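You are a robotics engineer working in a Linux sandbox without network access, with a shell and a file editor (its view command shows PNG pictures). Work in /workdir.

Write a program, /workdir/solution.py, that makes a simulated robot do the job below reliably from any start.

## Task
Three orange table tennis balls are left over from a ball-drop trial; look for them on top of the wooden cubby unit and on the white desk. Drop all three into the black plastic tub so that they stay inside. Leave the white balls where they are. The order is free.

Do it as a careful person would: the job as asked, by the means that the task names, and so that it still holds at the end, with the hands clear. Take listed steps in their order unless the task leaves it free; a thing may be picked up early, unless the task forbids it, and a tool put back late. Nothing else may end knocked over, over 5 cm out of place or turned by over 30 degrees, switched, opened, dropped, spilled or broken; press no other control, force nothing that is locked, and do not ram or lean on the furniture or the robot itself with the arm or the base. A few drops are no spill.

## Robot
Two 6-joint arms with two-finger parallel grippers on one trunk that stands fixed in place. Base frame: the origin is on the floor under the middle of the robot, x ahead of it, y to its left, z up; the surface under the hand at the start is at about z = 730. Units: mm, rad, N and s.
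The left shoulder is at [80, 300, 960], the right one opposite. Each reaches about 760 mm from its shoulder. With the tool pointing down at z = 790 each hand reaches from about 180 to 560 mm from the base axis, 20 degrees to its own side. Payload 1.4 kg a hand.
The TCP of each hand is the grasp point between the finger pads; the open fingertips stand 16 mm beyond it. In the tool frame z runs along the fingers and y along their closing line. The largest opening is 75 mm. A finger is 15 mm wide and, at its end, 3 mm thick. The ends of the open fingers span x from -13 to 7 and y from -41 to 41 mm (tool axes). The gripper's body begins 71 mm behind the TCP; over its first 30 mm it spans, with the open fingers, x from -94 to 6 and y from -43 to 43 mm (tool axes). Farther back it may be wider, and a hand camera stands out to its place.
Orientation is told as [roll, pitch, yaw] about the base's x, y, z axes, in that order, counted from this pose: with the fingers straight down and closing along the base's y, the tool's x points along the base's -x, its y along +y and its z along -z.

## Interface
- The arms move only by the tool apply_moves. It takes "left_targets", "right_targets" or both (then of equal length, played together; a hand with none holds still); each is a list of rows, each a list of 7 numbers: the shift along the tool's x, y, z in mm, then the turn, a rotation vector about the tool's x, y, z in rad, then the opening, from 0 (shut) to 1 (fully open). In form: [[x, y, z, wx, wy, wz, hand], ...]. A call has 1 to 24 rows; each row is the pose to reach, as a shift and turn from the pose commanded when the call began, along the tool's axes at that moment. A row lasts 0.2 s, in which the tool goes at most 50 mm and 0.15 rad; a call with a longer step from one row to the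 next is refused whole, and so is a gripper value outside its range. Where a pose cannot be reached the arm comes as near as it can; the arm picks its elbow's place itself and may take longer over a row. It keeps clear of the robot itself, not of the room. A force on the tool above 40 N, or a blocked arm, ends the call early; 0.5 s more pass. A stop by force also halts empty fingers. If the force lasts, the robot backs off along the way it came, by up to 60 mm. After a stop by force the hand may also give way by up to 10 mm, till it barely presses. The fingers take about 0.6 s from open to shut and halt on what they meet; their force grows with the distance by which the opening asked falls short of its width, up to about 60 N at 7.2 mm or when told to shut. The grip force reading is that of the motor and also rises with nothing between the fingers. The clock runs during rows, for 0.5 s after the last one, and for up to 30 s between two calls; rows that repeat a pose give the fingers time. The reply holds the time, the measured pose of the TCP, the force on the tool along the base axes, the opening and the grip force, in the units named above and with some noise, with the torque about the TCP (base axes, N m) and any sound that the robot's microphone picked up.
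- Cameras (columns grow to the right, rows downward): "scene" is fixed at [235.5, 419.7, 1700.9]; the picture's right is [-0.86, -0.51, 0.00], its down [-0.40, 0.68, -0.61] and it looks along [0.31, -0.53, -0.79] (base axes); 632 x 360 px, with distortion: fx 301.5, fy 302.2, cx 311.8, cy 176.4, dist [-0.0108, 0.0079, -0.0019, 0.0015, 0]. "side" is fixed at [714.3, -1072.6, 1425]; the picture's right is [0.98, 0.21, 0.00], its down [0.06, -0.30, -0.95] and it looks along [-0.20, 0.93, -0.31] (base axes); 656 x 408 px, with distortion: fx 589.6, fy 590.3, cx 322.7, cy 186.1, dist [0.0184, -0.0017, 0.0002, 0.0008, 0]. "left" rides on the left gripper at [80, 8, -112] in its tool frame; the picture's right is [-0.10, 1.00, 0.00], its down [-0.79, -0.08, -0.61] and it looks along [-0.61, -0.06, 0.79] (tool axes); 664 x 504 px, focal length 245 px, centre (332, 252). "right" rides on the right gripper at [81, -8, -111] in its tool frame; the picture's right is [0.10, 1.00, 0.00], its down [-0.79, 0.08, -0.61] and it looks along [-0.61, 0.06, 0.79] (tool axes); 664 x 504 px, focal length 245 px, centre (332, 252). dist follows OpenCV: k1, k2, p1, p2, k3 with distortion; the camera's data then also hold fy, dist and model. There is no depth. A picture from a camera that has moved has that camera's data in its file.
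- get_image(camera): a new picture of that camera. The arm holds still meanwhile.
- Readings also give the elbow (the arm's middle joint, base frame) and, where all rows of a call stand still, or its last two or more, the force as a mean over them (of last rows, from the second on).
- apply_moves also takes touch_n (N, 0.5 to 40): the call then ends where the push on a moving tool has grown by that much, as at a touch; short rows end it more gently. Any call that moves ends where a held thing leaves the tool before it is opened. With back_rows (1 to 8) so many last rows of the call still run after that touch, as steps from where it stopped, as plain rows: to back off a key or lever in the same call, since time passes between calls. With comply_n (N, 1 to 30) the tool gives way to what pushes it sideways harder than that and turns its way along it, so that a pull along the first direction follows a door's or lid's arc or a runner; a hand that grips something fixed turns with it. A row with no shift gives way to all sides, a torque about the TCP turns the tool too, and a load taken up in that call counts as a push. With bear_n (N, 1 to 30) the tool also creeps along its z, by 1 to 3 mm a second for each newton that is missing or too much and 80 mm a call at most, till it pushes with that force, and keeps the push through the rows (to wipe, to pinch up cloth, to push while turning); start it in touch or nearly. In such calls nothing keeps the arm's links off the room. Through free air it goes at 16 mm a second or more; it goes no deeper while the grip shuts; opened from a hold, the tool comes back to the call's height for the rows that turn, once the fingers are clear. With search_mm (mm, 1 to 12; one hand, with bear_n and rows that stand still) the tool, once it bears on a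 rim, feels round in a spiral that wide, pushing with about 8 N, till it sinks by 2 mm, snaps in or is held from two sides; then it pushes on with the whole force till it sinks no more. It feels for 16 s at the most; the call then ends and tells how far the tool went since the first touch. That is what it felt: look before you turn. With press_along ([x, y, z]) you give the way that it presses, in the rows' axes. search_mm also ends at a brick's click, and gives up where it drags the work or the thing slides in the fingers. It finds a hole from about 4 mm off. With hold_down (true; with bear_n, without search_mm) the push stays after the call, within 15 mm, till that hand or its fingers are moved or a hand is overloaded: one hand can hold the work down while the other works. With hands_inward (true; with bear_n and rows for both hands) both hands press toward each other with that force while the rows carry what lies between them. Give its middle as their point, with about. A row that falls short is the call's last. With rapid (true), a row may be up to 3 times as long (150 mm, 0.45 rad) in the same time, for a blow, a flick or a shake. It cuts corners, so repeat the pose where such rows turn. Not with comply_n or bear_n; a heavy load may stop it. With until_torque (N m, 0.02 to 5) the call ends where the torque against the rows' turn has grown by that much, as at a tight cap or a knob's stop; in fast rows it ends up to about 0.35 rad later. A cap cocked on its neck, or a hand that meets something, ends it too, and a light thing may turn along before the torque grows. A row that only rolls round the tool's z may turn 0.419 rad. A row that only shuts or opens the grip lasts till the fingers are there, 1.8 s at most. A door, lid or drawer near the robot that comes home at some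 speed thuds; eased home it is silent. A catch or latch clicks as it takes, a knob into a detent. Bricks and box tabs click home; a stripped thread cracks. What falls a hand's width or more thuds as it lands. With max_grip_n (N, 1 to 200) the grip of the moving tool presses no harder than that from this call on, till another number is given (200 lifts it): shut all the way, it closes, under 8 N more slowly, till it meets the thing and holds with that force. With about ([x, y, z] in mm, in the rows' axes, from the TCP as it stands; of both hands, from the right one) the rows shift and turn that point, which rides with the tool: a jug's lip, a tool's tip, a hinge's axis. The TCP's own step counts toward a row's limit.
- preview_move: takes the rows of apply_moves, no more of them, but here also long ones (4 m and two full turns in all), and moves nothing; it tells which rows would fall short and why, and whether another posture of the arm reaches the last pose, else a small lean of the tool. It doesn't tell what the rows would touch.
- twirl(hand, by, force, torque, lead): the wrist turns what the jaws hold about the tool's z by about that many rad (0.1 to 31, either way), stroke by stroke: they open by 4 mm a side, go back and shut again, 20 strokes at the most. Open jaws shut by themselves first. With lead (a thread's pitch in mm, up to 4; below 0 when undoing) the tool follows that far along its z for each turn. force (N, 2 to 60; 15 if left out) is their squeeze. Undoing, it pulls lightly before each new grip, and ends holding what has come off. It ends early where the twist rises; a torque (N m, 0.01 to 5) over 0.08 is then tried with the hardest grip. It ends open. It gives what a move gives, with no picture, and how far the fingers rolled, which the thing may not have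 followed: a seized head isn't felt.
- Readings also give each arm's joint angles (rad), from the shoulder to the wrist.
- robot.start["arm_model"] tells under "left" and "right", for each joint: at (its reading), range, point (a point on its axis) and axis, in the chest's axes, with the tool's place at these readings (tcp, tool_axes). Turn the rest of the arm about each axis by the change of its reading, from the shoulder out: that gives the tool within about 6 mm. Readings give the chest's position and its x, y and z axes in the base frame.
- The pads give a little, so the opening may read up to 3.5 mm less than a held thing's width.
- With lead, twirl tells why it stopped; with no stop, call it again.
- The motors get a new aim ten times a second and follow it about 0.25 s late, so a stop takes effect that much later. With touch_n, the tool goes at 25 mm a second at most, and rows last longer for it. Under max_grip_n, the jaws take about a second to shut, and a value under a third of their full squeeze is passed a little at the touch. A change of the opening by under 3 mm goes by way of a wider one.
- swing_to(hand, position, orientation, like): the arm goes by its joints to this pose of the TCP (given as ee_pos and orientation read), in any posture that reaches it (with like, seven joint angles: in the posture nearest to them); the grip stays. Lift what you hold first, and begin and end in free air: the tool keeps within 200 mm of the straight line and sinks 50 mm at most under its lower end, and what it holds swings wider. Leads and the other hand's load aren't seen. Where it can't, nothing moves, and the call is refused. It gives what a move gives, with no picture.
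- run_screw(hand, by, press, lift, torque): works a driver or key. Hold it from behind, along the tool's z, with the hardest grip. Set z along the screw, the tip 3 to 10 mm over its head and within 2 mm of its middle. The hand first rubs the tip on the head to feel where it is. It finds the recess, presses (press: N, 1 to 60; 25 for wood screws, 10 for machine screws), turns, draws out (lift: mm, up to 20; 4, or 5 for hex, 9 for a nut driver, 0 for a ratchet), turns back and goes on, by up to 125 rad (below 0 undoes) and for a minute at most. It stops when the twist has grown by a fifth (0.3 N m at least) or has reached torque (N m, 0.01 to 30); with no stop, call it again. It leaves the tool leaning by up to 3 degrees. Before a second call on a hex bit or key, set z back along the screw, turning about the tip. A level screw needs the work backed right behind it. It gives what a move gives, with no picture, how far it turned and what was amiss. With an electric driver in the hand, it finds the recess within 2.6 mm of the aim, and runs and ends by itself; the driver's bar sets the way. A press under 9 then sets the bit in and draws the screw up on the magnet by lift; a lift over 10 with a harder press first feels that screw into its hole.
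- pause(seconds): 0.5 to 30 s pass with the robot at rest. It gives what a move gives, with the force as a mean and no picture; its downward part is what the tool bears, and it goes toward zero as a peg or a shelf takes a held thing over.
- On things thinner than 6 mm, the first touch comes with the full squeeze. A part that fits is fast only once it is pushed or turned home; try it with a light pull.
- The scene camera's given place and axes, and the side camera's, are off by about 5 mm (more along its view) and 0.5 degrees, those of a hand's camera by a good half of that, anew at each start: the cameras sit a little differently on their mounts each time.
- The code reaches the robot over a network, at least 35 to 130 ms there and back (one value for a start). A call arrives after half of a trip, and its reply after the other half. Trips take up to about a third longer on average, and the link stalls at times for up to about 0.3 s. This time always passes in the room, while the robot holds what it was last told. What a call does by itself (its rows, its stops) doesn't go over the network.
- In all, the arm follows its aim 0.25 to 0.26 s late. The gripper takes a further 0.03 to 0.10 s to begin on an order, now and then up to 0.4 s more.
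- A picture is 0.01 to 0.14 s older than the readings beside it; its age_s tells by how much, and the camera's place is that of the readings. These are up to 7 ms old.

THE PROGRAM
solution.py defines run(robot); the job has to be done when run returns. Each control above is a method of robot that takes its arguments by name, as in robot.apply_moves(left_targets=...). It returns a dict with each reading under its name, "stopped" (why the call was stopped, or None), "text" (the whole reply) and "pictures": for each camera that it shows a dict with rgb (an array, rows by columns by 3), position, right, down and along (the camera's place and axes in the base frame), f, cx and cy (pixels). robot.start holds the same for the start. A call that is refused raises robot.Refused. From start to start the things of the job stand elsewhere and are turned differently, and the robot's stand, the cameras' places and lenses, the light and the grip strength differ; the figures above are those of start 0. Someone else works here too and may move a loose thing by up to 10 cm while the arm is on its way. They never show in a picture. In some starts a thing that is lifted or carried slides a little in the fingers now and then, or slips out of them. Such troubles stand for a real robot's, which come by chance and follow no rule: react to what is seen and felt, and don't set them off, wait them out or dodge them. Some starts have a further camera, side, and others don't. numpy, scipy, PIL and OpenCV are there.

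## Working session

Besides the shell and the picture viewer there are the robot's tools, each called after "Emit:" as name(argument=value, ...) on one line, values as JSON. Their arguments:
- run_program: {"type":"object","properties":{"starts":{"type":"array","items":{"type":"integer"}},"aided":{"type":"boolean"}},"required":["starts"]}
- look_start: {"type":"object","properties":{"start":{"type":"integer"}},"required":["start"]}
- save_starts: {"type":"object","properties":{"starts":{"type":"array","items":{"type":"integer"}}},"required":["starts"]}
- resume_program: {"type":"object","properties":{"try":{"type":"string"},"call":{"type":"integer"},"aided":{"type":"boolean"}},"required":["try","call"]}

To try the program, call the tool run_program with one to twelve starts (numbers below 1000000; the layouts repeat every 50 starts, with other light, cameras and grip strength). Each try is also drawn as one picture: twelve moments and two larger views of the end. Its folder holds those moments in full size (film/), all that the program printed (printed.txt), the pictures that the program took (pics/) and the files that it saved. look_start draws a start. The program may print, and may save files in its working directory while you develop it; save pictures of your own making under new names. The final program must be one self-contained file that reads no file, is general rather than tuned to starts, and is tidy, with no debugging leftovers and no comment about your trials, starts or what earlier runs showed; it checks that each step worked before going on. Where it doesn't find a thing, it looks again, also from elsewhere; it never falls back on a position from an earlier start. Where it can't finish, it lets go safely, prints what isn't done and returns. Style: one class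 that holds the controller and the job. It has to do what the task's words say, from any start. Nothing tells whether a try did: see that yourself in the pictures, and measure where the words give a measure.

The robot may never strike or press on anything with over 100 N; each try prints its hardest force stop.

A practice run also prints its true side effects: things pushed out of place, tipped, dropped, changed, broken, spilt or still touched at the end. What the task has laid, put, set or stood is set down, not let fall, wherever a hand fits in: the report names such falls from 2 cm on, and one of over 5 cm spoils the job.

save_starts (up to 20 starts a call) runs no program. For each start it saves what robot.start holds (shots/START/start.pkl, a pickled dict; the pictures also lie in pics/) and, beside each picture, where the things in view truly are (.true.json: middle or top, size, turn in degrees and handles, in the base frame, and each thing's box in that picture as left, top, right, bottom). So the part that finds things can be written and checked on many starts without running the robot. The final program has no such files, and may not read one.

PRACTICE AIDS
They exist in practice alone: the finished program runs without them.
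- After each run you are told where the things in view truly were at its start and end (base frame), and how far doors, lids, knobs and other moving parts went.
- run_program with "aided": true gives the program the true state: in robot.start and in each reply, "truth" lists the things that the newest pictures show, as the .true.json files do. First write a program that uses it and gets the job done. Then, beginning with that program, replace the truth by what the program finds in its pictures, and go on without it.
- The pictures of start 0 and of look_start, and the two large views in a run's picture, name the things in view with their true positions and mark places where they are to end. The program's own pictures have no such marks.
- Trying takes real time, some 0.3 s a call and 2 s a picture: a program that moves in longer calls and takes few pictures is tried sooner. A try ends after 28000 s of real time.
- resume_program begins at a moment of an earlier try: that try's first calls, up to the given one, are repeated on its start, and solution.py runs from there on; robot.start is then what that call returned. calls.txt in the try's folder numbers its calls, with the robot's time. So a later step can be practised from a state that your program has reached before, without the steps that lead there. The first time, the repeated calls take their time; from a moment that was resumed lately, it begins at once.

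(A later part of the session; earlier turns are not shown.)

Emit:
run_program(starts=[30,31,32,33,34,35,36,37,38,39])

```text
start 30: the program ran to its end; ended at 245 s after 125 calls; force stops 0; side effects: none; picture: runs/021_start30/film.png
truly, at the start (base frame, mm): table tennis ball middle [572.0, -36.0, 1046.0], turned 18.0 degrees; plastic tub middle [588.0, -133.0, 956.0], turned -90.0 degrees; table tennis ball middle [586.0, 126.0, 1046.0], turned -61.0 degrees; table tennis ball middle [428.0, -171.0, 750.0], turned 44.0 degrees; ball tube cap middle [530.0, -290.0, 868.0], turned -90.0 degrees; washer middle [319.0, 263.0, 746.0], turned -58.0 degrees; wing nut middle [323.0, 262.0, 741.0], turned -140.0 degrees; nut middle [335.0, 296.0, 738.0], turned -122.0 degrees; nut middle [338.0, 255.0, 743.0], turned -45.0 degrees; nut middle [344.0, 267.0, 738.0], turned 175.0 degrees; bolt middle [329.0, 242.0, 742.0], turned -175.0 degrees; washer middle [290.0, 249.0, 735.0], turned -8.0 degrees; ball tube middle [530.0, -290.0, 797.0], turned -90.0 degrees; steel dish middle [335.0, 250.0, 740.0], turned -90.0 degrees; washer middle [320.0, 230.0, 740.0], turned 161.0 degrees; washer middle [348.0, 222.0, 746.0], turned 141.0 degrees
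truly, at the end (base frame, mm): table tennis ball middle [527.0, -100.0, 912.0], turned -29.0 degrees; plastic tub middle [588.0, -133.0, 956.0], turned -90.0 degrees; table tennis ball middle [597.0, -121.0, 912.0], turned 63.0 degrees; table tennis ball middle [627.0, -159.0, 912.0], turned -134.0 degrees; ball tube cap middle [530.0, -290.0, 868.0], turned -90.0 degrees; wooden riser middle [588.0, -133.0, 809.0], turned -90.0 degrees
truly, parts that move: glue gun trigger slides from 0 (shut) to 7 (open) mm: -0 at the start, -0 to -0 on the way, -0 at the end; glue gun power button slides from 0 (shut) to 2 (open) mm: -0 at the start, -0 to -0 on the way, -0 at the end
Looking again: the tub is not seen where it was.
Looking again: the tub is not seen where it was.
All 3 orange balls are dropped into the tub; 3 could be seen in it.

start 31: the program ran to its end; ended at 210 s after 100 calls; force stops 0; side effects: none; picture: runs/021_start31/film.png
truly, at the start (base frame, mm): table tennis ball middle [546.0, 92.0, 1046.0], turned 139.0 degrees; plastic tub middle [588.0, -33.0, 956.0], turned -90.0 degrees; table tennis ball middle [542.0, 164.0, 1046.0], turned -63.0 degrees; table tennis ball middle [463.0, -158.0, 750.0], turned 44.0 degrees; washer middle [348.0, 322.0, 746.0], turned 141.0 degrees; washer middle [320.0, 330.0, 740.0], turned 161.0 degrees; nut middle [333.0, 320.0, 738.0], turned 100.0 degrees; bolt middle [329.0, 342.0, 742.0], turned -175.0 degrees; nut middle [348.0, 329.0, 742.0], turned -39.0 degrees; washer middle [319.0, 363.0, 746.0], turned -58.0 degrees; nut middle [338.0, 355.0, 743.0], turned -45.0 degrees; sponge middle [470.0, -305.0, 746.0]; wing nut middle [323.0, 362.0, 741.0], turned -140.0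 degrees; washer middle [290.0, 349.0, 735.0], turned -8.0 degrees; mug middle [300.0, -280.0, 777.0], turned -50.0 degrees; steel dish middle [335.0, 350.0, 740.0], turned -90.0 degrees
truly, at the end (base frame, mm): table tennis ball middle [520.0, -26.0, 912.0], turned -77.0 degrees; plastic tub middle [588.0, -33.0, 956.0], turned -90.0 degrees; table tennis ball middle [555.0, -46.0, 912.0], turned -112.0 degrees; table tennis ball middle [606.0, -43.0, 912.0], turned 10.0 degrees; ball tube cap middle [530.0, -190.0, 868.0], turned -90.0 degrees; dusting brush middle [545.0, 85.0, 846.0], turned -90.0 degrees
truly, parts that move: glue gun trigger slides from 0 (shut) to 7 (open) mm: -0 at the start, -0 to -0 on the way, -0 at the end; glue gun power button slides from 0 (shut) to 2 (open) mm: -0 at the start, -0 to -0 on the way, -0 at the end
All 3 orange balls are dropped into the tub; 3 could be seen in it.

start 32: the program ran to its end; ended at 188 s after 99 calls; force stops 0; side effects: none; picture: runs/021_start32/film.png
truly, at the start (base frame, mm): table tennis ball middle [625.0, 74.0, 1046.0], turned -152.0 degrees; plastic tub middle [588.0, -33.0, 956.0], turned -90.0 degrees; table tennis ball middle [604.0, 197.0, 1046.0], turned -61.0 degrees; table tennis ball middle [441.0, 18.0, 750.0], turned 62.0 degrees; washer middle [348.0, 322.0, 746.0], turned 141.0 degrees; washer middle [320.0, 330.0, 740.0], turned 161.0 degrees; nut middle [333.0, 320.0, 738.0], turned 100.0 degrees; nut middle [348.0, 329.0, 742.0], turned -39.0 degrees; bolt middle [329.0, 342.0, 742.0], turned -175.0 degrees; washer middle [319.0, 363.0, 746.0], turned -58.0 degrees; mug middle [300.0, -280.0, 777.0], turned -50.0 degrees; nut middle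 [338.0, 355.0, 743.0], turned -45.0 degrees; sponge middle [470.0, -305.0, 746.0]; wing nut middle [323.0, 362.0, 741.0], turned -140.0 degrees; washer middle [290.0, 349.0, 735.0], turned -8.0 degrees; steel dish middle [335.0, 350.0, 740.0], turned -90.0 degrees
truly, at the end (base frame, mm): table tennis ball middle [559.0, -33.0, 912.0], turned -167.0 degrees; plastic tub middle [588.0, -33.0, 956.0], turned -90.0 degrees; table tennis ball middle [602.0, -4.0, 912.0], turned -36.0 degrees; table tennis ball middle [645.0, -59.0, 912.0], turned 165.0 degrees; ball tube cap middle [530.0, -190.0, 868.0], turned -90.0 degrees; glue gun trigger middle [586.0, 153.0, 845.0], slid to -0.0 (shut 0.0, open 7.0)
truly, parts that move: glue gun trigger slides from 0 (shut) to 7 (open) mm: -0 at the start, -0 to -0 on the way, -0 at the end; glue gun power button slides from 0 (shut) to 2 (open) mm: -0 at the start, -0 to -0 on the way, -0 at the end
All 3 orange balls are dropped into the tub; 3 could be seen in it.

start 33: the program ran to its end; ended at 236 s after 116 calls; force stops 0; side effects: none; picture: runs/021_start33/film.png
truly, at the start (base frame, mm): table tennis ball middle [645.0, 58.0, 1046.0], turned 117.0 degrees; plastic tub middle [638.0, -133.0, 956.0], turned -90.0 degrees; table tennis ball middle [683.0, 122.0, 1046.0], turned 169.0 degrees; table tennis ball middle [489.0, -244.0, 750.0], turned 48.0 degrees; mug middle [350.0, -380.0, 777.0], turned -50.0 degrees; washer middle [369.0, 263.0, 746.0], turned -58.0 degrees; nut middle [385.0, 296.0, 738.0], turned -122.0 degrees; nut middle [388.0, 255.0, 743.0], turned -45.0 degrees; nut middle [394.0, 267.0, 738.0], turned 175.0 degrees; wing nut middle [373.0, 262.0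, 741.0], turned -140.0 degrees; bolt middle [379.0, 242.0, 742.0], turned -175.0 degrees; nut middle [419.0, 253.0, 738.0], turned 80.0 degrees; steel dish middle [385.0, 250.0, 740.0], turned -90.0 degrees; washer middle [398.0, 222.0, 746.0], turned 141.0 degrees; nut middle [398.0, 229.0, 742.0], turned -39.0 degrees; washer middle [370.0, 230.0, 740.0], turned 161.0 degrees
truly, at the end (base frame, mm): plastic tub middle [638.0, -133.0, 956.0], turned -90.0 degrees; table tennis ball middle [611.0, -138.0, 912.0], turned 129.0 degrees; table tennis ball middle [586.0, -105.0, 912.0], turned 129.0 degrees
truly, parts that move: glue gun power button slides from 0 (shut) to 2 (open) mm: -0 at the start, -0 to -0 on the way, -0 at the end; glue gun trigger slides from 0 (shut) to 7 (open) mm: -0 at the start, -0 to -0 on the way, -0 at the end
All 3 orange balls are dropped into the tub; 3 could be seen in it.

start 34: the program ran to its end; ended at 220 s after 112 calls; force stops 0; side effects: none; picture: runs/021_start34/film.png
truly, at the start (base frame, mm): table tennis ball middle [607.0, 59.0, 1046.0], turned -146.0 degrees; plastic tub middle [588.0, -133.0, 956.0], turned -90.0 degrees; table tennis ball middle [523.0, 77.0, 1046.0], turned 48.0 degrees; table tennis ball middle [405.0, -40.0, 750.0], turned -129.0 degrees; ball tube cap middle [530.0, -290.0, 868.0], turned -90.0 degrees; washer middle [319.0, 263.0, 746.0], turned -58.0 degrees; wing nut middle [323.0, 262.0, 741.0], turned -140.0 degrees; nut middle [335.0, 296.0, 738.0], turned -122.0 degrees; nut middle [338.0, 255.0, 743.0], turned -45.0 degrees; nut middle [344.0, 267.0, 738.0], turned 175.0 degrees; bolt middle [329.0, 242.0, 742.0], turned -175.0 degrees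; washer middle [290.0, 249.0, 735.0], turned -8.0 degrees; steel dish middle [335.0, 250.0, 740.0], turned -90.0 degrees; washer middle [320.0, 230.0, 740.0], turned 161.0 degrees; ball tube middle [530.0, -290.0, 797.0], turned -90.0 degrees; washer middle [348.0, 222.0, 746.0], turned 141.0 degrees
truly, at the end (base frame, mm): table tennis ball middle [559.0, -106.0, 912.0], turned -108.0 degrees; plastic tub middle [588.0, -133.0, 956.0], turned -90.0 degrees; table tennis ball middle [524.0, -147.0, 912.0], turned 40.0 degrees; table tennis ball middle [627.0, -102.0, 912.0], turned 1.0 degrees; ball tube cap middle [530.0, -290.0, 868.0], turned -90.0 degrees; wooden riser middle [588.0, -133.0, 809.0], turned -90.0 degrees
truly, parts that move: glue gun trigger slides from 0 (shut) to 7 (open) mm: -0 at the start, -0 to -0 on the way, -0 at the end; glue gun power button slides from 0 (shut) to 2 (open) mm: -0 at the start, -0 to -0 on the way, -0 at the end
All 3 orange balls are dropped into the tub; 3 could be seen in it.

start 35: the program ran to its end; ended at 318 s after 143 calls; force stops 0; side effects: none; picture: runs/021_start35/film.png
truly, at the start (base frame, mm): table tennis ball middle [653.0, -18.0, 1046.0], turned -142.0 degrees; plastic tub middle [638.0, -133.0, 956.0], turned -90.0 degrees; table tennis ball middle [702.0, 92.0, 1046.0], turned 131.0 degrees; table tennis ball middle [446.0, -106.0, 750.0], turned -85.0 degrees; mug middle [350.0, -380.0, 777.0], turned -50.0 degrees; washer middle [369.0, 263.0, 746.0], turned -58.0 degrees; nut middle [385.0, 296.0, 738.0], turned -122.0 degrees; nut middle [388.0, 255.0, 743.0], turned -45.0 degrees; nut middle [394.0, 267.0, 738.0], turned 175.0 degrees; wing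 nut middle [373.0, 262.0, 741.0], turned -140.0 degrees; bolt middle [379.0, 242.0, 742.0], turned -175.0 degrees; nut middle [419.0, 253.0, 738.0], turned 80.0 degrees; steel dish middle [385.0, 250.0, 740.0], turned -90.0 degrees; washer middle [398.0, 222.0, 746.0], turned 141.0 degrees; nut middle [398.0, 229.0, 742.0], turned -39.0 degrees; washer middle [370.0, 230.0, 740.0], turned 161.0 degrees
truly, at the end (base frame, mm): table tennis ball middle [706.0, -118.0, 912.0], turned -129.0 degrees; plastic tub middle [638.0, -133.0, 956.0], turned -90.0 degrees; table tennis ball middle [610.0, -134.0, 912.0], turned 140.0 degrees; table tennis ball middle [571.0, -143.0, 912.0], turned 2.0 degrees
truly, parts that move: glue gun power button slides from 0 (shut) to 2 (open) mm: -0 at the start, -0 to -0 on the way, -0 at the end; glue gun trigger slides from 0 (shut) to 7 (open) mm: -0 at the start, -0 to -0 on the way, -0 at the end
Looking again: a ball is not where it was.
All 3 orange balls are dropped into the tub; 3 could be seen in it.

start 36: the program ran to its end; ended at 195 s after 100 calls; force stops 0; side effects: none; picture: runs/021_start36/film.png
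truly, at the start (base frame, mm): table tennis ball middle [602.0, 51.0, 1046.0], turned 93.0 degrees; plastic tub middle [588.0, -83.0, 956.0], turned -90.0 degrees; table tennis ball middle [567.0, 206.0, 1046.0], turned -22.0 degrees; table tennis ball middle [362.0, -61.0, 750.0], turned -155.0 degrees; washer middle [319.0, 313.0, 746.0], turned -58.0 degrees; ball tube cap middle [530.0, -240.0, 868.0], turned -90.0 degrees; bolt middle [329.0, 292.0, 742.0], turned -175.0 degrees; wing nut middle [323.0, 312.0, 741.0], turned -140.0 degrees; nut middle [338.0, 305.0, 743.0], turned -45.0 degrees; washer middle [320.0, 280.0, 740.0], turned 161.0 degrees; washer middle [348.0, 272.0, 746.0], turned 141.0 degrees; nut middle [348.0, 279.0, 742.0], turned -39.0 degrees; washer middle [290.0, 299.0, 735.0], turned -8.0 degrees; nut middle [333.0, 270.0, 738.0], turned 100.0 degrees; nut middle [344.0, 317.0, 738.0], turned 175.0 degrees; steel dish middle [335.0, 300.0, 740.0], turned -90.0 degrees
truly, at the end (base frame, mm): table tennis ball middle [615.0, -50.0, 912.0], turned -95.0 degrees; plastic tub middle [588.0, -83.0, 956.0], turned -90.0 degrees; table tennis ball middle [520.0, -58.0, 912.0], turned 17.0 degrees; table tennis ball middle [656.0, -91.0, 912.0], turned -21.0 degrees; ball tube cap middle [530.0, -240.0, 868.0], turned -90.0 degrees
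truly, parts that move: glue gun power button slides from 0 (shut) to 2 (open) mm: -0 at the start, -0 to -0 on the way, -0 at the end; glue gun trigger slides from 0 (shut) to 7 (open) mm: -0 at the start, -0 to -0 on the way, -0 at the end
All 3 orange balls are dropped into the tub; 3 could be seen in it.

start 37: the program ran to its end; ended at 217 s after 110 calls; force stops 0; side effects: none; picture: runs/021_start37/film.png
truly, at the start (base frame, mm): table tennis ball middle [621.0, -27.0, 1046.0], turned -30.0 degrees; plastic tub middle [638.0, -133.0, 956.0], turned -90.0 degrees; table tennis ball middle [597.0, 171.0, 1046.0], turned -134.0 degrees; table tennis ball middle [373.0, -199.0, 750.0], turned -174.0 degrees; mug middle [350.0, -380.0, 777.0], turned -50.0 degrees; washer middle [369.0, 263.0, 746.0], turned -58.0 degrees; nut middle [385.0, 296.0, 738.0], turned -122.0 degrees; nut middle [388.0, 255.0, 743.0], turned -45.0 degrees; nut middle [394.0, 267.0, 738.0], turned 175.0 degrees; wing nut middle [373.0, 262.0, 741.0], turned -140.0 degrees; bolt middle [379.0, 242.0, 742.0], turned -175.0 degrees; nut middle [419.0, 253.0, 738.0], turned 80.0 degrees; steel dish middle [385.0, 250.0, 740.0], turned -90.0 degrees; washer middle [398.0, 222.0, 746.0], turned 141.0 degrees; nut middle [398.0, 229.0, 742.0], turned -39.0 degrees; washer middle [370.0, 230.0, 740.0], turned 161.0 degrees
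truly, at the end (base frame, mm): table tennis ball middle [608.0, -144.0, 912.0], turned -23.0 degrees; plastic tub middle [638.0, -133.0, 956.0], turned -90.0 degrees; table tennis ball middle [643.0, -165.0, 912.0], turned -154.0 degrees; table tennis ball middle [614.0, -100.0, 912.0], turned -80.0 degrees
truly, parts that move: glue gun trigger slides from 0 (shut) to 7 (open) mm: -0 at the start, -0 to -0 on the way, -0 at the end; glue gun power button slides from 0 (shut) to 2 (open) mm: -0 at the start, -0 to -0 on the way, -0 at the end
All 3 orange balls are dropped into the tub; 3 could be seen in it.

start 38: the program ran to its end; ended at 187 s after 101 calls; force stops 0; side effects: none; picture: runs/021_start38/film.png
truly, at the start (base frame, mm): table tennis ball middle [532.0, 130.0, 1046.0], turned 38.0 degrees; plastic tub middle [588.0, -83.0, 956.0], turned -90.0 degrees; table tennis ball middle [632.0, 186.0, 1046.0], turned -120.0 degrees; table tennis ball middle [414.0, -112.0, 750.0], turned -57.0 degrees; washer middle [319.0, 313.0, 746.0], turned -58.0 degrees; ball tube cap middle [530.0, -240.0, 868.0], turned -90.0 degrees; bolt middle [329.0, 292.0, 742.0], turned -175.0 degrees; wing nut middle [323.0, 312.0, 741.0], turned -140.0 degrees; nut middle [338.0, 305.0, 743.0], turned -45.0 degrees; washer middle [320.0, 280.0, 740.0], turned 161.0 degrees; washer middle [348.0, 272.0, 746.0], turned 141.0 degrees; washer middle [290.0, 299.0, 735.0], turned -8.0 degrees; nut middle [348.0, 279.0, 742.0], turned -39.0 degrees; nut middle [333.0, 270.0, 738.0], turned 100.0 degrees; mug middle [300.0, -330.0, 777.0], turned -50.0 degrees; nut middle [344.0, 317.0, 738.0], turned 175.0 degrees
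truly, at the end (base frame, mm): table tennis ball middle [647.0, -88.0, 912.0], turned -45.0 degrees; plastic tub middle [588.0, -83.0, 956.0], turned -90.0 degrees; table tennis ball middle [616.0, -60.0, 912.0], turned -112.0 degrees; table tennis ball middle [656.0, -49.0, 912.0], turned -40.0 degrees; ball tube cap middle [530.0, -240.0, 868.0], turned -90.0 degrees
truly, parts that move: glue gun power button slides from 0 (shut) to 2 (open) mm: -0 at the start, -0 to -0 on the way, -0 at the end; glue gun trigger slides from 0 (shut) to 7 (open) mm: -0 at the start, -0 to -0 on the way, -0 at the end
All 3 orange balls are dropped into the tub; 3 could be seen in it.

start 39: the program ran to its end; ended at 201 s after 99 calls; force stops 0; side effects: none; picture: runs/021_start39/film.png
truly, at the start (base frame, mm): table tennis ball middle [629.0, 124.0, 1046.0], turned -75.0 degrees; plastic tub middle [588.0, -83.0, 956.0], turned -90.0 degrees; table tennis ball middle [525.0, 224.0, 1046.0], turned -2.0 degrees; table tennis ball middle [331.0, -98.0, 750.0], turned 163.0 degrees; washer middle [319.0, 313.0, 746.0], turned -58.0 degrees; bolt middle [329.0, 292.0, 742.0], turned -175.0 degrees; wing nut middle [323.0, 312.0, 741.0], turned -140.0 degrees; nut middle [338.0, 305.0, 743.0], turned -45.0 degrees; washer middle [320.0, 280.0, 740.0], turned 161.0 degrees; ball tube cap middle [530.0, -240.0, 868.0], turned -90.0 degrees; washer middle [348.0, 272.0, 746.0], turned 141.0 degrees; nut middle [348.0, 279.0, 742.0], turned -39.0 degrees; washer middle [290.0, 299.0, 735.0], turned -8.0 degrees; nut middle [344.0, 317.0, 738.0], turned 175.0 degrees; nut middle [333.0, 270.0, 738.0], turned 100.0 degrees; steel dish middle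 [335.0, 300.0, 740.0], turned -90.0 degrees
truly, at the end (base frame, mm): table tennis ball middle [556.0, -88.0, 912.0], turned -100.0 degrees; plastic tub middle [588.0, -83.0, 956.0], turned -90.0 degrees; table tennis ball middle [635.0, -99.0, 912.0], turned 105.0 degrees; table tennis ball middle [654.0, -57.0, 912.0], turned 69.0 degrees; ball tube cap middle [530.0, -240.0, 868.0], turned -90.0 degrees; dusting brush middle [545.0, 35.0, 846.0], turned -90.0 degrees
truly, parts that move: glue gun trigger slides from 0 (shut) to 7 (open) mm: -0 at the start, -0 to -0 on the way, -0 at the end; glue gun power button slides from 0 (shut) to 2 (open) mm: -0 at the start, -0 to -0 on the way, -0 at the end
All 3 orange balls are dropped into the tub; 3 could be seen in it.
```

```bash
cd /workdir && md5sum solution.py && ls runs | tail -12 && ls runs/021_start33 runs/021_start33/pics | head -120 && cat runs/021_start33/printed.txt
```

```text
0b1e9055c073ee0344642aaef80eb6da  solution.py
020_start225
020_start319
021_start30
021_start31
021_start32
021_start33
021_start34
021_start35
021_start36
021_start37
021_start38
021_start39
runs/021_start33:
calls.txt
film
film.png
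pics
printed.txt
solution.py

runs/021_start33/pics:
000_left.json
000_left.png
000_right.json
000_right.png
000_scene.json
000_scene.png
000_side.json
000_side.png
004_left.json
004_left.png
005_right.json
005_right.png
007_left.json
007_left.png
008_right.json
008_right.png
010_scene.json
010_scene.png
011_side.json
011_side.png
015_right.json
015_right.png
017_right.json
017_right.png
020_right.json
020_right.png
022_right.json
022_right.png
031_right.json
031_right.png
035_right.json
035_right.png
041_left.json
041_left.png
042_scene.json
042_scene.png
043_side.json
043_side.png
044_right.json
044_right.png
053_right.json
053_right.png
059_left.json
059_left.png
061_left.json
061_left.png
063_left.json
063_left.png
066_left.json
066_left.png
070_left.json
070_left.png
074_left.json
074_left.png
077_right.json
077_right.png
078_scene.json
078_scene.png
079_side.json
079_side.png
080_left.json
080_left.png
089_left.json
089_left.png
096_right.json
096_right.png
101_left.json
101_left.png
104_left.json
104_left.png
106_left.json
106_left.png
108_left.json
108_left.png
113_left.json
113_left.png
117_left.json
117_left.png
119_right.json
119_right.png
120_scene.json
120_scene.png
121_side.json
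121_side.png
122_left.json
122_left.png
130_left.json
130_left.png
136_right.json
136_right.png
All 3 orange balls are dropped into the tub; 3 could be seen in it.
```

```bash
cd /workdir && cat solution.py | sed -n 1,520p
```

```text
"""Drop the three orange table tennis balls into the black tub.

The cameras give a model of the place: balls, cubby unit, tub and what else
stands on the desk. Every grasp, carry and release is planned against that
model, and each grasp is aimed with the hand's own camera.
Units are mm and rad; places are in the robot's base frame.
"""

import heapq
import itertools
from types import SimpleNamespace

import cv2
import numpy as np
from scipy import ndimage
from scipy.spatial.transform import Rotation

HANDS = ("left", "right")
OTHER = {"left": "right", "right": "left"}
SIDE = {"left": 1.0, "right": -1.0}
UP = np.array([0.0, 0.0, 1.0])

# The things of the job.
BALL_COUNT = 3
BALL_RADIUS = 20.0
DESK_Z = 730.0
TUB_RIM = np.array([102.0, 68.0])  # half length and half width
TUB_MOUTH = np.array([93.5, 59.5])
TUB_DEPTH = 136.0
TUB_CORNER = 16.0
TUB_WALL = 12.0

# The arm. A posture is [yaw, slope of the upper arm, slope of the forearm,
# tilt of the wrist from straight down, its sideways swing, roll of the tool].
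TOOL_DOWN = np.diag([-1.0, 1.0, -1.0])
WRIST_LINK = 74.0
WRIST_TO_TCP = np.array([43.2, 0.0, 166.5])
LEAST_BEND = 0.15  # of the elbow, when the arm is stretched
WRIST_FOLD = 1.72  # between forearm and hand
STAND = (np.array([-140.0, -420.0, 0.0]), np.array([140.0, 420.0, 865.0]))
MOST_ROWS = 23  # that move, in one call
SETTLING_PER_ROW = 0.02  # of a link against its motor
FULL_OPENING = 75.0
GRIP_FORCE = 15.0
# A finger's outline as the hand's camera sees it, with y counted from its pad.
FINGER_OUTLINE = np.array([[6.5, 10, -20], [6.5, 6, -8], [6.5, 3.8, 4], [6.5, 2.6, 13], [6.5, -0.4, 13.2],
                           [-6.8, 0, 13], [-12.2, 0, 6], [-20.4, 0, -4], [-27.4, 0, -16]])
# The lost motion of each joint when it turns back, as a change of posture; one row a joint.
JOINT_PLAY = np.radians([[0.2, 0, 0, 0, 0, 0], [0, 0.6, 0.6, 0.6, 0, 0], [0, 0, 0.3, 0.3, 0, 0]])

# Ways to hold a ball: its place in the tool's axes, the opening, and what it costs.
GRIPS = (((-3, 0, 0), 66.0, 0.0), ((-2, 0, 4), 62.0, 0.05), ((1, 0, 7), 54.0, 0.2), ((3, 0, 10), 50.0, 0.5))
STANDOFF = 70.0
SAG = 12.0  # how much lower than thought a hand may be before it has seen its ball
RELEASE_OPENING = 56.0
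MOST_COST = 4.0
MOST_STEPS = 30
MOST_SETBACKS = 6  # in a row

# Lookouts: distance from the arm's foot, degrees toward the middle, height, degrees of tilt.
DRAWN_BACK = (225, 0, 960, 10)
LOOKOUTS = (((200, 30, 1060, 15), (310, 25, 1230, 50)),
            ((215, 0, 1060, 15), (300, 0, 1210, 50)),
            ((220, 45, 1100, 25), (330, 35, 1200, 50)))

# The grid in which things standing on the desk are mapped.
GRID_START = np.array([160.0, -620.0, DESK_Z + 5])
GRID_SHAPE = (66, 125, 30)
GRID_STEP = 10.0
CLUTTER_HEIGHT = 190.0


def unit(v):
    return v / np.linalg.norm(v, axis=-1, keepdims=True)


def turn(axis, angle):
    """Rotation matrices about "x", "y" or "z", for angles of any shape."""
    angle = np.asarray(angle, float)
    flat = Rotation.from_euler(axis, angle.reshape(-1, 1)).as_matrix()
    return flat.reshape(angle.shape + (3, 3))


def grid(*axes):
    """All combinations of the given values, one to a row."""
    return np.stack(np.meshgrid(*axes, indexing="ij"), -1).reshape(-1, len(axes))


def box_distance(excess):
    """Signed distance to a box, from how far a point lies beyond each pair of faces."""
    outside = np.linalg.norm(np.maximum(excess, 0), axis=-1)
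    return outside + np.minimum(excess.max(-1), 0)


class Setback(Exception):
    """A step did not work out; the place has to be looked at again."""


class BallDrop:
    """The controller of both arms, and the job."""

    def __init__(self, robot):
        self.robot = robot
        self.reading = robot.start
        self.fixed_cameras = [c for c in robot.start["pictures"] if c not in HANDS]

        chest = np.array(robot.start["chest position"], float)
        self.hub = {}
        for hand in HANDS:
            joints = np.array(robot.start["arm_model"][hand]["point"], float) + chest
            self.hub[hand] = np.append(joints[0, :2], joints[1, 2])
        self.shoulder_offset = np.linalg.norm((joints[1] - joints[0])[:2])
        self.upper_arm = np.linalg.norm(joints[3] - joints[1])
        self.forearm = np.linalg.norm(joints[4] - joints[3])

        # How each hand truly lies against its readings: a turn in the tool's
        # axes and a shift. The hand cameras tell both. Fixed cameras have a shift too.
        self.twist = {hand: np.eye(3) for hand in HANDS}
        self.shift = {camera: np.zeros(3) for camera in (*HANDS, *self.fixed_cameras)}
        self.lookout_shift = {hand: np.zeros(3) for hand in HANDS}
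        self.usual_shift = {hand: np.zeros(3) for hand in HANDS}
        self.mount_choices = grid(*[np.arange(-9, 9.1, 0.75)] * 3)
        self.mount_votes = {hand: -0.002 * (self.mount_choices ** 2).sum(1) for hand in HANDS}
        self.sliding = {hand: np.zeros(3) for hand in HANDS}  # the way the big joints last turned
        self.opening = {hand: FULL_OPENING for hand in HANDS}
        self.held = {hand: None for hand in HANDS}  # a held ball's place in the tool's axes

        self.room_axes = None
        self.desk_views = []
        self.balls = []
        self.cubby = None
        self.tub = None
        self.clutter = None
        self.last_grasp = None
        self.failures = []
        self.lifted = 0
        self.dropped = 0
        self.counted = 0

    # ---------------------------------------------------------------- kinematics

    def linkage(self, hand, posture):
        """Joint places and tool pose that the motors have at these postures."""
        yaw, upper, fore, tilt, swing, roll = np.moveaxis(np.asarray(posture, float), -1, 0)
        plane = turn("z", yaw)
        shoulder = self.hub[hand] + self.shoulder_offset * plane[..., 0]
        elbow = shoulder + self.upper_arm * (plane @ turn("y", -upper))[..., 0]
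        pivot = elbow + self.forearm * (plane @ turn("y", -fore))[..., 0]
        link = plane @ turn("y", -tilt) @ TOOL_DOWN
        wrist = pivot + WRIST_LINK * link[..., 2]
        axes = link @ turn("x", swing) @ turn("z", roll)
        return SimpleNamespace(shoulder=shoulder, elbow=elbow, pivot=pivot, axes=axes,
                               motor=wrist - 62 * link[..., 0], tcp=wrist + axes @ WRIST_TO_TCP)

    def pose_at(self, hand, posture):
        """The true place and axes of the tool at these postures."""
        arm = self.linkage(hand, posture)
        return arm.tcp + self.shift[hand], arm.axes @ self.twist[hand]

    def solve(self, hand, tcp, axes):
        """Postures for true tool poses, and the reach that both motors and links have to spare."""
        tcp = tcp - self.shift[hand]
        posture, spare = self.invert(hand, tcp, axes @ self.twist[hand].T)
        return posture, np.minimum(spare, self.invert(hand, tcp, axes)[1])

    def invert(self, hand, tcp, axes):
        """Postures at which the motors have these poses, and the reach to spare (below 0: not possible)."""
        wrist = tcp - axes @ WRIST_TO_TCP - self.hub[hand]
        yaw = np.arctan2(wrist[..., 1], wrist[..., 0])
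        plane = turn("z", yaw)
        tilt = np.arctan2((axes[..., 2] * plane[..., 0]).sum(-1), -axes[..., 2, 2])
        rest = np.swapaxes(plane @ turn("y", -tilt) @ TOOL_DOWN, -1, -2) @ axes
        swing = np.arctan2(-rest[..., 1, 2], rest[..., 2, 2])
        roll = np.arctan2(-rest[..., 0, 1], rest[..., 0, 0])

        out = np.linalg.norm(wrist[..., :2], axis=-1) - self.shoulder_offset - WRIST_LINK * np.sin(tilt)
        rise = wrist[..., 2] + WRIST_LINK * np.cos(tilt)
        span = np.hypot(out, rise)
        a, b = self.upper_arm, self.forearm
        bend = np.arccos(np.clip((span ** 2 - a * a - b * b) / (2 * a * b), -1, np.cos(LEAST_BEND)))
        upper = np.arctan2(rise, out) + np.arctan2(b * np.sin(bend), a + b * np.cos(bend))
        posture = np.stack([yaw, upper, upper - bend, tilt, swing, roll], -1)
        spare = np.sqrt(a * a + b * b + 2 * a * b * np.cos(LEAST_BEND)) - span
        return posture, np.where(self.within_limits(posture), spare, -100.0)

    @staticmethod
    def within_limits(posture):
        yaw, upper, fore, tilt, swing, roll = np.moveaxis(posture, -1, 0)
        bend, fold = upper - fore, fore - tilt + np.pi / 2
        return ((bend > LEAST_BEND - 1e-6) & (bend < 2.4) & (np.abs(yaw) < 1.4) & (upper < 2.2)
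                & (fold < WRIST_FOLD) & (fold > -1.2) & (np.abs(swing) < 1.3) & (np.abs(roll) < 1.88))

    @staticmethod
    def attitude(heading, tilt, roll=0.0):
        """Tool axes with the fingers tilted from straight down toward a heading."""
        return turn("z", heading) @ turn("y", -np.asarray(tilt)) @ TOOL_DOWN @ turn("z", roll)

    def polar(self, hand, distance, yaw, height, tilt):
        """The posture with the tool at this distance and height, in line with the arm."""
        place = self.hub[hand] + distance * turn("z", yaw)[:, 0]
        return self.invert(hand, np.append(place[:2], height), self.attitude(yaw, tilt))[0]

    def pose_read(self, hand):
        axes = Rotation.from_euler("xyz", self.reading[hand + "_orientation"]).as_matrix() @ TOOL_DOWN
        return np.array(self.reading[hand + "_ee_pos"], float), axes

    def pose_now(self, hand):
        tcp, axes = self.pose_read(hand)
        return tcp + self.shift[hand], axes @ self.twist[hand]

    def posture_now(self, hand):
        return self.invert(hand, *self.pose_read(hand))[0]

    @staticmethod
    def camera_mount(hand):
        """The hand camera's place, and its right, down and along as rows, in tool axes."""
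        side = SIDE[hand]
        return (np.array([80, 8 * side, -112]),
                unit(np.array([[-0.1 * side, 1, 0], [-0.79, -0.08 * side, -0.61], [-0.61, -0.06 * side, 0.79]])))

    def hand_shape(self, hand, opening):
        """Spheres that outline the hand in tool axes: x, y, z, radius, doubt about the place."""
        rows = []
        for side in (-1, 1):
            for z, thick, front in ((15, 3, -8), (-5, 9, -22), (-30, 17, -45), (-52, 25, -92), (-70, 25, -92)):
                for x in np.linspace(6.5, front, 2 + abs(front) // 30):
                    rows.append((x, side * (opening / 2 + thick), z, 0, 2.5 if z > -10 else 4))
        rows += [(x, y, -86, 20, 5) for x in (-14, -44, -74) for y in (-23, 23)]
        rows += [(-43, 0, z, 31, 8) for z in (-110, -140, -170, -200)]
        lens, camera_axes = self.camera_mount(hand)
        rows += [(*corner, 0, 5) for corner in lens + grid([-10, 10], [-10, 10], [-22, -2]) @ camera_axes]
        rows += [(x, 8 * SIDE[hand], -122, 5, 5) for x in (10, 30, 50, 70)]
        return np.array(rows, float)

    def body(self, hand, posture, opening, held=None):
        """Spheres that outline hand, arm and a held ball: centres, radii, doubts."""
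        arm = self.linkage(hand, posture)
        shape = self.hand_shape(hand, opening)
        if held is not None:
            shape = np.vstack([shape, [*held, BALL_RADIUS, 5]])
        axes = np.swapaxes(arm.axes @ self.twist[hand], -1, -2)
        links = [arm.motor] + [arm.pivot + k * (arm.elbow - arm.pivot) for k in np.linspace(0, 1, 6)]
        links += [arm.elbow + k * (arm.shoulder - arm.elbow) for k in (0.2, 0.4, 0.6)]
        centres = np.concatenate([arm.tcp[..., None, :] + shape[:, :3] @ axes, np.stack(links, -2)], -2)
        return (centres + self.shift[hand], np.append(shape[:, 3], [44.0] * len(links)),
                np.append(shape[:, 4], [8.0] * len(links)))

    # ------------------------------------------------------------------- cameras

    def look(self, camera):
        return self.make_view(camera, self.robot.get_image(camera=camera)["pictures"][camera])

    def make_view(self, camera, picture):
        """A picture with its true camera pose, the robot's outline and the balls in it."""
        rgb = np.ascontiguousarray(picture["rgb"], np.uint8)
        u, _, vt = np.linalg.svd(np.array([picture[k] for k in ("right", "down", "along")], float))
        view = SimpleNamespace(
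            camera=camera, rgb=rgb, lab=self.colours_of(rgb),
            origin=np.array(picture["position"], float), axes=u @ vt,
            focal=np.array([picture["f"], picture.get("fy", picture["f"])], float),
            centre=np.array([picture["cx"], picture["cy"]], float) - 0.5,
            distortion=np.array(picture.get("dist", np.zeros(5)), float))
        if camera in HANDS:
            tcp, axes = self.pose_read(camera)
            self.seat_camera(view, tcp, axes)
            self.swivel(view, axes @ self.twist[camera] @ axes.T, tcp)
        view.origin += self.shift[camera]
        view.robot = self.robot_outline(view)
        if camera in HANDS and self.room_axes is not None:
            self.level(view)
        view.vivid = self.vivid_colours(view)
        view.sightings, view.in_hand = [], None
        for ray, distance in self.spot_balls(view):
            place = view.origin + distance * ray
            carried = [ball for ball in self.carried_balls()
                       if np.linalg.norm(np.cross(ball - view.origin, ray)) < BALL_RADIUS + 0.03 * distance]
            if not carried:
                view.sightings.append((ray, distance))
            elif np.linalg.norm(place - carried[0]) < BALL_RADIUS:
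                view.in_hand = place
        return view

    def carried_balls(self):
        poses = {hand: self.pose_now(hand) for hand in HANDS if self.held[hand] is not None}
        return [tcp + axes @ self.held[hand] for hand, (tcp, axes) in poses.items()]

    @staticmethod
    def colours_of(rgb):
        """Lab colours, with the redness given back to orange that is overexposed."""
        lab = cv2.cvtColor(rgb.astype(np.float32) / 255, cv2.COLOR_RGB2Lab)
        overexposed = np.clip((rgb[..., 0] - 232.0) / 15, 0, 1)
        lab[..., 1] += overexposed * np.maximum(0.95 * (lab[..., 2] - 15) - lab[..., 1], 0)
        return lab

    def vivid_colours(self, view):
        """Lab colours in which the balls close before a hand are as colourful in shadow as in the light."""
        near = np.zeros(view.rgb.shape[:2], np.float32)
        for ball in self.balls + self.carried_balls():
            depth = (ball - view.origin) @ view.axes[2]
            if depth > 50 and np.linalg.norm(ball - view.origin) < 260:
                cv2.circle(near, tuple(map(int, self.project(view, ball))), int(50 * view.focal[0] / depth), 1, -1)
        lightness = cv2.GaussianBlur(view.lab[..., 0], (0, 0), 1.0)
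        gain = np.clip(62 / (lightness + 16), 1, 2.2) ** cv2.blur(near, (41, 41))
        return view.lab * np.dstack([np.ones_like(gain), gain, gain])

    @staticmethod
    def swivel(view, rotation, about):
        view.origin = about + rotation @ (view.origin - about)
        view.axes = view.axes @ rotation.T

    @staticmethod
    def distort(view, flat):
        k1, k2, p1, p2, k3 = view.distortion
        x, y = flat[..., 0], flat[..., 1]
        r2 = np.minimum(x * x + y * y, 4)
        gain = 1 + r2 * (k1 + r2 * (k2 + r2 * k3))
        return np.stack([x * gain + 2 * p1 * x * y + p2 * (r2 + 2 * x * x),
                         y * gain + 2 * p2 * x * y + p1 * (r2 + 2 * y * y)], -1)

    def project(self, view, points):
        local = (points - view.origin) @ view.axes.T
        flat = np.clip(local[..., :2] / np.maximum(local[..., 2:], 1e-6), -5, 5)
        return self.distort(view, flat) * view.focal + view.centre

    def rays(self, view, pixels):
        flat = wanted = (pixels - view.centre) / view.focal
        for _ in range(4):
            flat = flat + wanted - self.distort(view, flat)
        return unit(np.concatenate([flat, np.ones_like(flat[..., :1])], -1) @ view.axes)

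    @staticmethod
    def sample(image, pixels):
        """Image values at these pixels; NaN outside the picture."""
        where = [pixels[..., 1], pixels[..., 0]]
        layers = [ndimage.map_coordinates(layer, where, order=1, cval=np.nan)
                  for layer in np.moveaxis(np.atleast_3d(image), -1, 0)]
        return np.stack(layers, -1) if image.ndim == 3 else layers[0]

    def seat_camera(self, view, tcp, axes):
        """Shift a hand's view till the fingers are seen where they are, judging by all its pictures."""
        hand = view.camera
        if self.held[hand] is None:
            brightness = np.log(cv2.cvtColor(view.rgb, cv2.COLOR_RGB2GRAY).astype(np.float32) + 10)
            where = np.linspace(0, len(FINGER_OUTLINE) - 1, 33)
            outline = np.stack([np.interp(where, range(len(FINGER_OUTLINE)), c) for c in FINGER_OUTLINE.T], 1)
            outline[:, 1] += self.reading[hand + "_width"] / 2
            for side in (-1, 1):
                pixels = self.project(view, tcp + (outline * [1, side, 1] - self.mount_choices[:, None]) @ axes.T)
                outward = 1.2 * side * unit(np.gradient(pixels, axis=1)[..., ::-1] * [-1, 1])
                step = self.sample(brightness, pixels + outward) - self.sample(brightness, pixels - outward)
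                self.mount_votes[hand] += np.nan_to_num(np.clip(step, -0.1, 0.8)).mean(1)
        view.origin += axes @ self.mount_choices[self.mount_votes[hand].argmax()]

    def robot_outline(self, view):
        """The pixels that the arms may cover."""
        mask = np.zeros(view.rgb.shape[:2], np.uint8)
        for hand in HANDS:
            centres, radii, _ = self.body(hand, self.posture_now(hand), self.reading[hand + "_width"])
            depths = (centres - view.origin) @ view.axes[2]
            radii = np.maximum(radii, 8) + (4 if hand == view.camera else 12)
            for pixel, radius, depth in zip(self.project(view, centres), radii, depths):
                if depth > radius + 20:
                    cv2.circle(mask, tuple(map(int, pixel)), int(radius * view.focal[0] / depth), 1, -1)
        return mask > 0

    def straight_edges(self, view):
        """For each straight edge: the normal of its plane of sight, its middle ray, its length."""
        found = cv2.createLineSegmentDetector().detect(cv2.cvtColor(view.rgb, cv2.COLOR_RGB2GRAY))[0]
        ends = np.zeros((0, 2, 2)) if found is None else found.reshape(-1, 2, 2)
        length = np.linalg.norm(ends[:, 0] - ends[:, 1], axis=1)
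        keep = (length > 15) & (self.sample(view.robot.astype(np.float32), ends.mean(1)) < 0.5)
        rays = self.rays(view, ends[keep])
        return unit(np.cross(rays[:, 0], rays[:, 1])), unit(rays.sum(1)), length[keep]

    @staticmethod
    def edge_misfit(normals, middles, directions):
        """The angle by which each edge misses each of three directions."""
        return normals @ directions.T / np.sqrt(np.maximum(1 - (middles @ directions.T) ** 2, 0.02))

    def edge_agreement(self, edges, directions, tolerance):
        misfit = np.abs(self.edge_misfit(edges[0], edges[1], directions)).min(1)
        return (edges[2] * np.exp(-0.5 * (misfit / tolerance) ** 2)).sum()

    def find_room_axes(self, views):
        """The directions in which the edges of walls and furniture run."""
        edges = [np.concatenate(part) for part in zip(*map(self.straight_edges, views))]
        choices = np.swapaxes(turn("z", np.radians(np.arange(-45, 45, 0.25))), 1, 2)
        self.room_axes = max(choices, key=lambda axes: self.edge_agreement(edges, axes, 0.015))

    def level(self, view):
        """Turn a hand's view till the room's edges run true, and learn the hand's twist from it."""
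        hand, edges = view.camera, self.straight_edges(view)
        normals, middles, length = edges
        if length.sum() < 800:
            return
        rotation, doubt = np.eye(3), 0.005
        if np.allclose(self.twist[hand], np.eye(3)):
            guesses = grid(*[np.radians(np.arange(-9, 9.1, 1.5))] * 3)
            choices = Rotation.from_rotvec(guesses).as_matrix()
            scores = [self.edge_agreement(edges, self.room_axes @ c, 0.022) for c in choices]
            rotation, doubt = choices[np.argmax(scores * np.exp(-(guesses ** 2).sum(1) / 0.2))], 0.1
        for tolerance in (0.02, 0.015, 0.01, 0.008, 0.006, 0.005, 0.005):
            directions = self.room_axes @ rotation
            misfits = self.edge_misfit(normals, middles, directions)
            nearest = np.abs(misfits).argmin(1)
            misfit, along = misfits[np.arange(len(nearest)), nearest], directions[nearest]
            slope = np.cross(normals, along) / np.sqrt(np.maximum(1 - (middles * along).sum(1) ** 2, 0.02))[:, None]
            spread = tolerance + 0.3 / length
            weight = np.exp(-0.5 * (misfit / (1.5 * spread)) ** 2) / spread ** 2
            turned = Rotation.from_matrix(rotation).as_rotvec()
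            step = np.linalg.solve(slope.T @ (slope * weight[:, None]) + np.eye(3) / doubt ** 2,
                                   slope.T @ (weight * misfit) + turned / doubt ** 2)
            rotation = Rotation.from_rotvec(-step).as_matrix() @ rotation
        tcp, axes = self.pose_now(hand)
        self.swivel(view, rotation, tcp)
        self.twist[hand] = Rotation.from_matrix(self.twist[hand] @ axes.T @ rotation @ axes).as_matrix()

    # --------------------------------------------------------------------- balls

    def ring_colours(self, view, ray, radii):
        """Colours on circles round a ray: one row a direction, one column a radius."""
        across = unit(np.cross(ray, view.axes[1]))
        angle = np.linspace(0, 2 * np.pi, 72, endpoint=False)
        circle, plane = np.stack([np.cos(angle), np.sin(angle)], 1), np.stack([across, np.cross(ray, across)])
        points = view.origin + ray + radii[:, None] * (circle @ plane)[:, None]
        return self.sample(view.vivid, self.project(view, points)), circle, plane

    def fit_outline(self, view, ray, size):
        """Fit a ball's outline: its ray, its size as a tangent, and the share of it that is seen."""
        pixel = 1 / view.focal[0]
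        for span in (0.45, 0.25):
            step = max(0.35 * pixel, size / 80)
            half = int(max(span * size, 2.5 * pixel) / step) + 1
            offsets = np.arange(-half - 2, half + 3) * step
            colours, circle, plane = self.ring_colours(view, ray, size + offsets)
            change, offsets = np.nan_to_num(colours[:, 4:] - colours[:, :-4]), offsets[2:-2]
            change[..., 1] = np.minimum(change[..., 1], 0)
            edge = np.linalg.norm(change * [0.6, 1.4, 0.5], axis=-1)
            edge /= edge.max(1, keepdims=True) + 3

            model = np.c_[circle, np.ones(len(circle))]
            guesses = grid(*[np.linspace(-0.7, 0.7, 15) * half] * 3)
            columns = np.rint(guesses @ model.T).astype(int) + 3 * half
            votes = np.pad(edge, ((0, 0), (2 * half, 2 * half)))[np.arange(len(circle)), columns]
            fit = guesses[votes.sum(1).argmax()] * step
            for band in (1.5, 1, 1):
                width = band * max(0.8 * pixel, 0.03 * size)
                weight = edge ** 3 * np.exp(-0.5 * ((offsets - (model @ fit)[:, None]) / width) ** 2)
                total = weight.sum(1) + 1e-9
                trust = np.sqrt(np.minimum(total / np.median(total), 1))
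                fit = np.linalg.lstsq(model * trust[:, None], trust * (weight @ offsets) / total, rcond=None)[0]
            ray, size = unit(ray + fit[:2] @ plane), max(size + fit[2], pixel)
        return ray, size + 0.25 * pixel, np.mean(total / ((edge ** 3).sum(1) + 1e-9))

    def is_orange_ball(self, view, ray, size, share):
        """Whether an outline is filled with orange; the less of it is seen, the redder it has to be."""
        colours = self.ring_colours(view, ray, size * np.array([0.3, 0.55, 0.75, 1.3, 1.45]))[0]
        colours = colours[~np.isnan(colours).any((1, 2))]
        if len(colours) < 30:
            return False
        _, red, yellow = np.median(colours[:, :3], (0, 1))
        stands_out = colours[:, 1:3, 1].mean(1) - colours[:, 3:, 1].mean(1) > 0.12 * red
        filled = colours[:, :3, 1] > 0.6 * red
        return (red > 22 and red * share > 11.5 and 0.85 < yellow / red < 2
                and stands_out.mean() > 0.67 and filled.mean() > 0.8)

    @staticmethod
    def round_parts(patch):
        """Outlines of what may be balls in a patch: all of it, or two or three that overlap."""
        area = cv2.contourArea(patch)
        roundness = area / (np.pi * cv2.minEnclosingCircle(patch)[1] ** 2)
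        parts = [patch[:, 0]] if 16 < area < 20000 and roundness > 0.42 else []
        if 150 < area < 20000 and 0.3 < roundness < 0.75:
            corner = patch.min((0, 1)) - 1
            mask = np.zeros((patch.max((0, 1)) - corner + 2)[::-1], np.uint8)
            depth = cv2.distanceTransform(cv2.fillPoly(mask, [patch - corner], 1), cv2.DIST_L2, 5)
            while len(parts) < 4 and np.pi * depth.max() ** 2 > 0.2 * area:
                _, radius, _, middle = cv2.minMaxLoc(depth)
                parts.append(corner + middle + radius * turn("z", np.arange(0, 6.2, 0.4))[:, :2, 0])
                cv2.circle(depth, middle, int(radius), 0, -1)
        return parts

    def red_patches(self, view):
        """The ray and size of each roundish patch that is redder than what lies round it."""
        red = cv2.GaussianBlur(view.vivid[..., 1], (0, 0), 1.0)
        red[view.vivid[..., 2] < 0.6 * red] = 0
        for level in range(17, 62, 3):
            patches = cv2.findContours((red > level).astype(np.uint8), cv2.RETR_EXTERNAL, cv2.CHAIN_APPROX_NONE)[0]
            for outline in (part for patch in patches for part in self.round_parts(patch)):
                rim = self.rays(view, outline)
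                ray = unit(rim.mean(0))
                yield ray, np.percentile(np.linalg.norm(rim - ray, axis=1), 70) + 0.5 / view.focal[0]

    def spot_balls(self, view):
        """The orange balls in a view, each as its ray and its distance by apparent size."""
        fits, tried, found = [], [], []
        for ray, size in self.red_patches(view):
            if all(np.linalg.norm(ray - r) > 0.3 * s or abs(size / s - 1) > 0.2 for r, s in tried):
                tried.append((ray, size))
                fits.append(self.fit_outline(view, ray, size))
        for ray, size, share in sorted(fits, key=lambda fit: -fit[2] - 0.6 * np.log(fit[1])):
            if (all(np.linalg.norm(ray - r) > 0.9 * max(s, size) for r, s in found)
                    and self.is_orange_ball(view, ray, size, share)):
                found.append((ray, size))
        return [(ray, BALL_RADIUS * np.hypot(1, size) / size) for ray, size in found]

    def locate_balls(self, views):
        """Join the sightings of several views into balls: place, weight matrix, who saw it."""
        balls = []
        for view in views:
            for ray, distance in view.sightings:
                place = view.origin + distance * ray
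                if not (140 < place[0] < 1150 and abs(place[1]) < 800 and DESK_Z - 90 < place[2] < 1300):
                    continue
                along = np.outer(ray, ray)
                spread = (np.eye(3) - along) * (4 + 0.006 * distance) ** 2 + along * (4 + 0.07 * distance) ** 2
                balls.append(SimpleNamespace(place=place, weight=np.linalg.inv(spread), seen=[(view, ray)]))

        def gap(pair):
            one, other = (balls[i] for i in pair)
```

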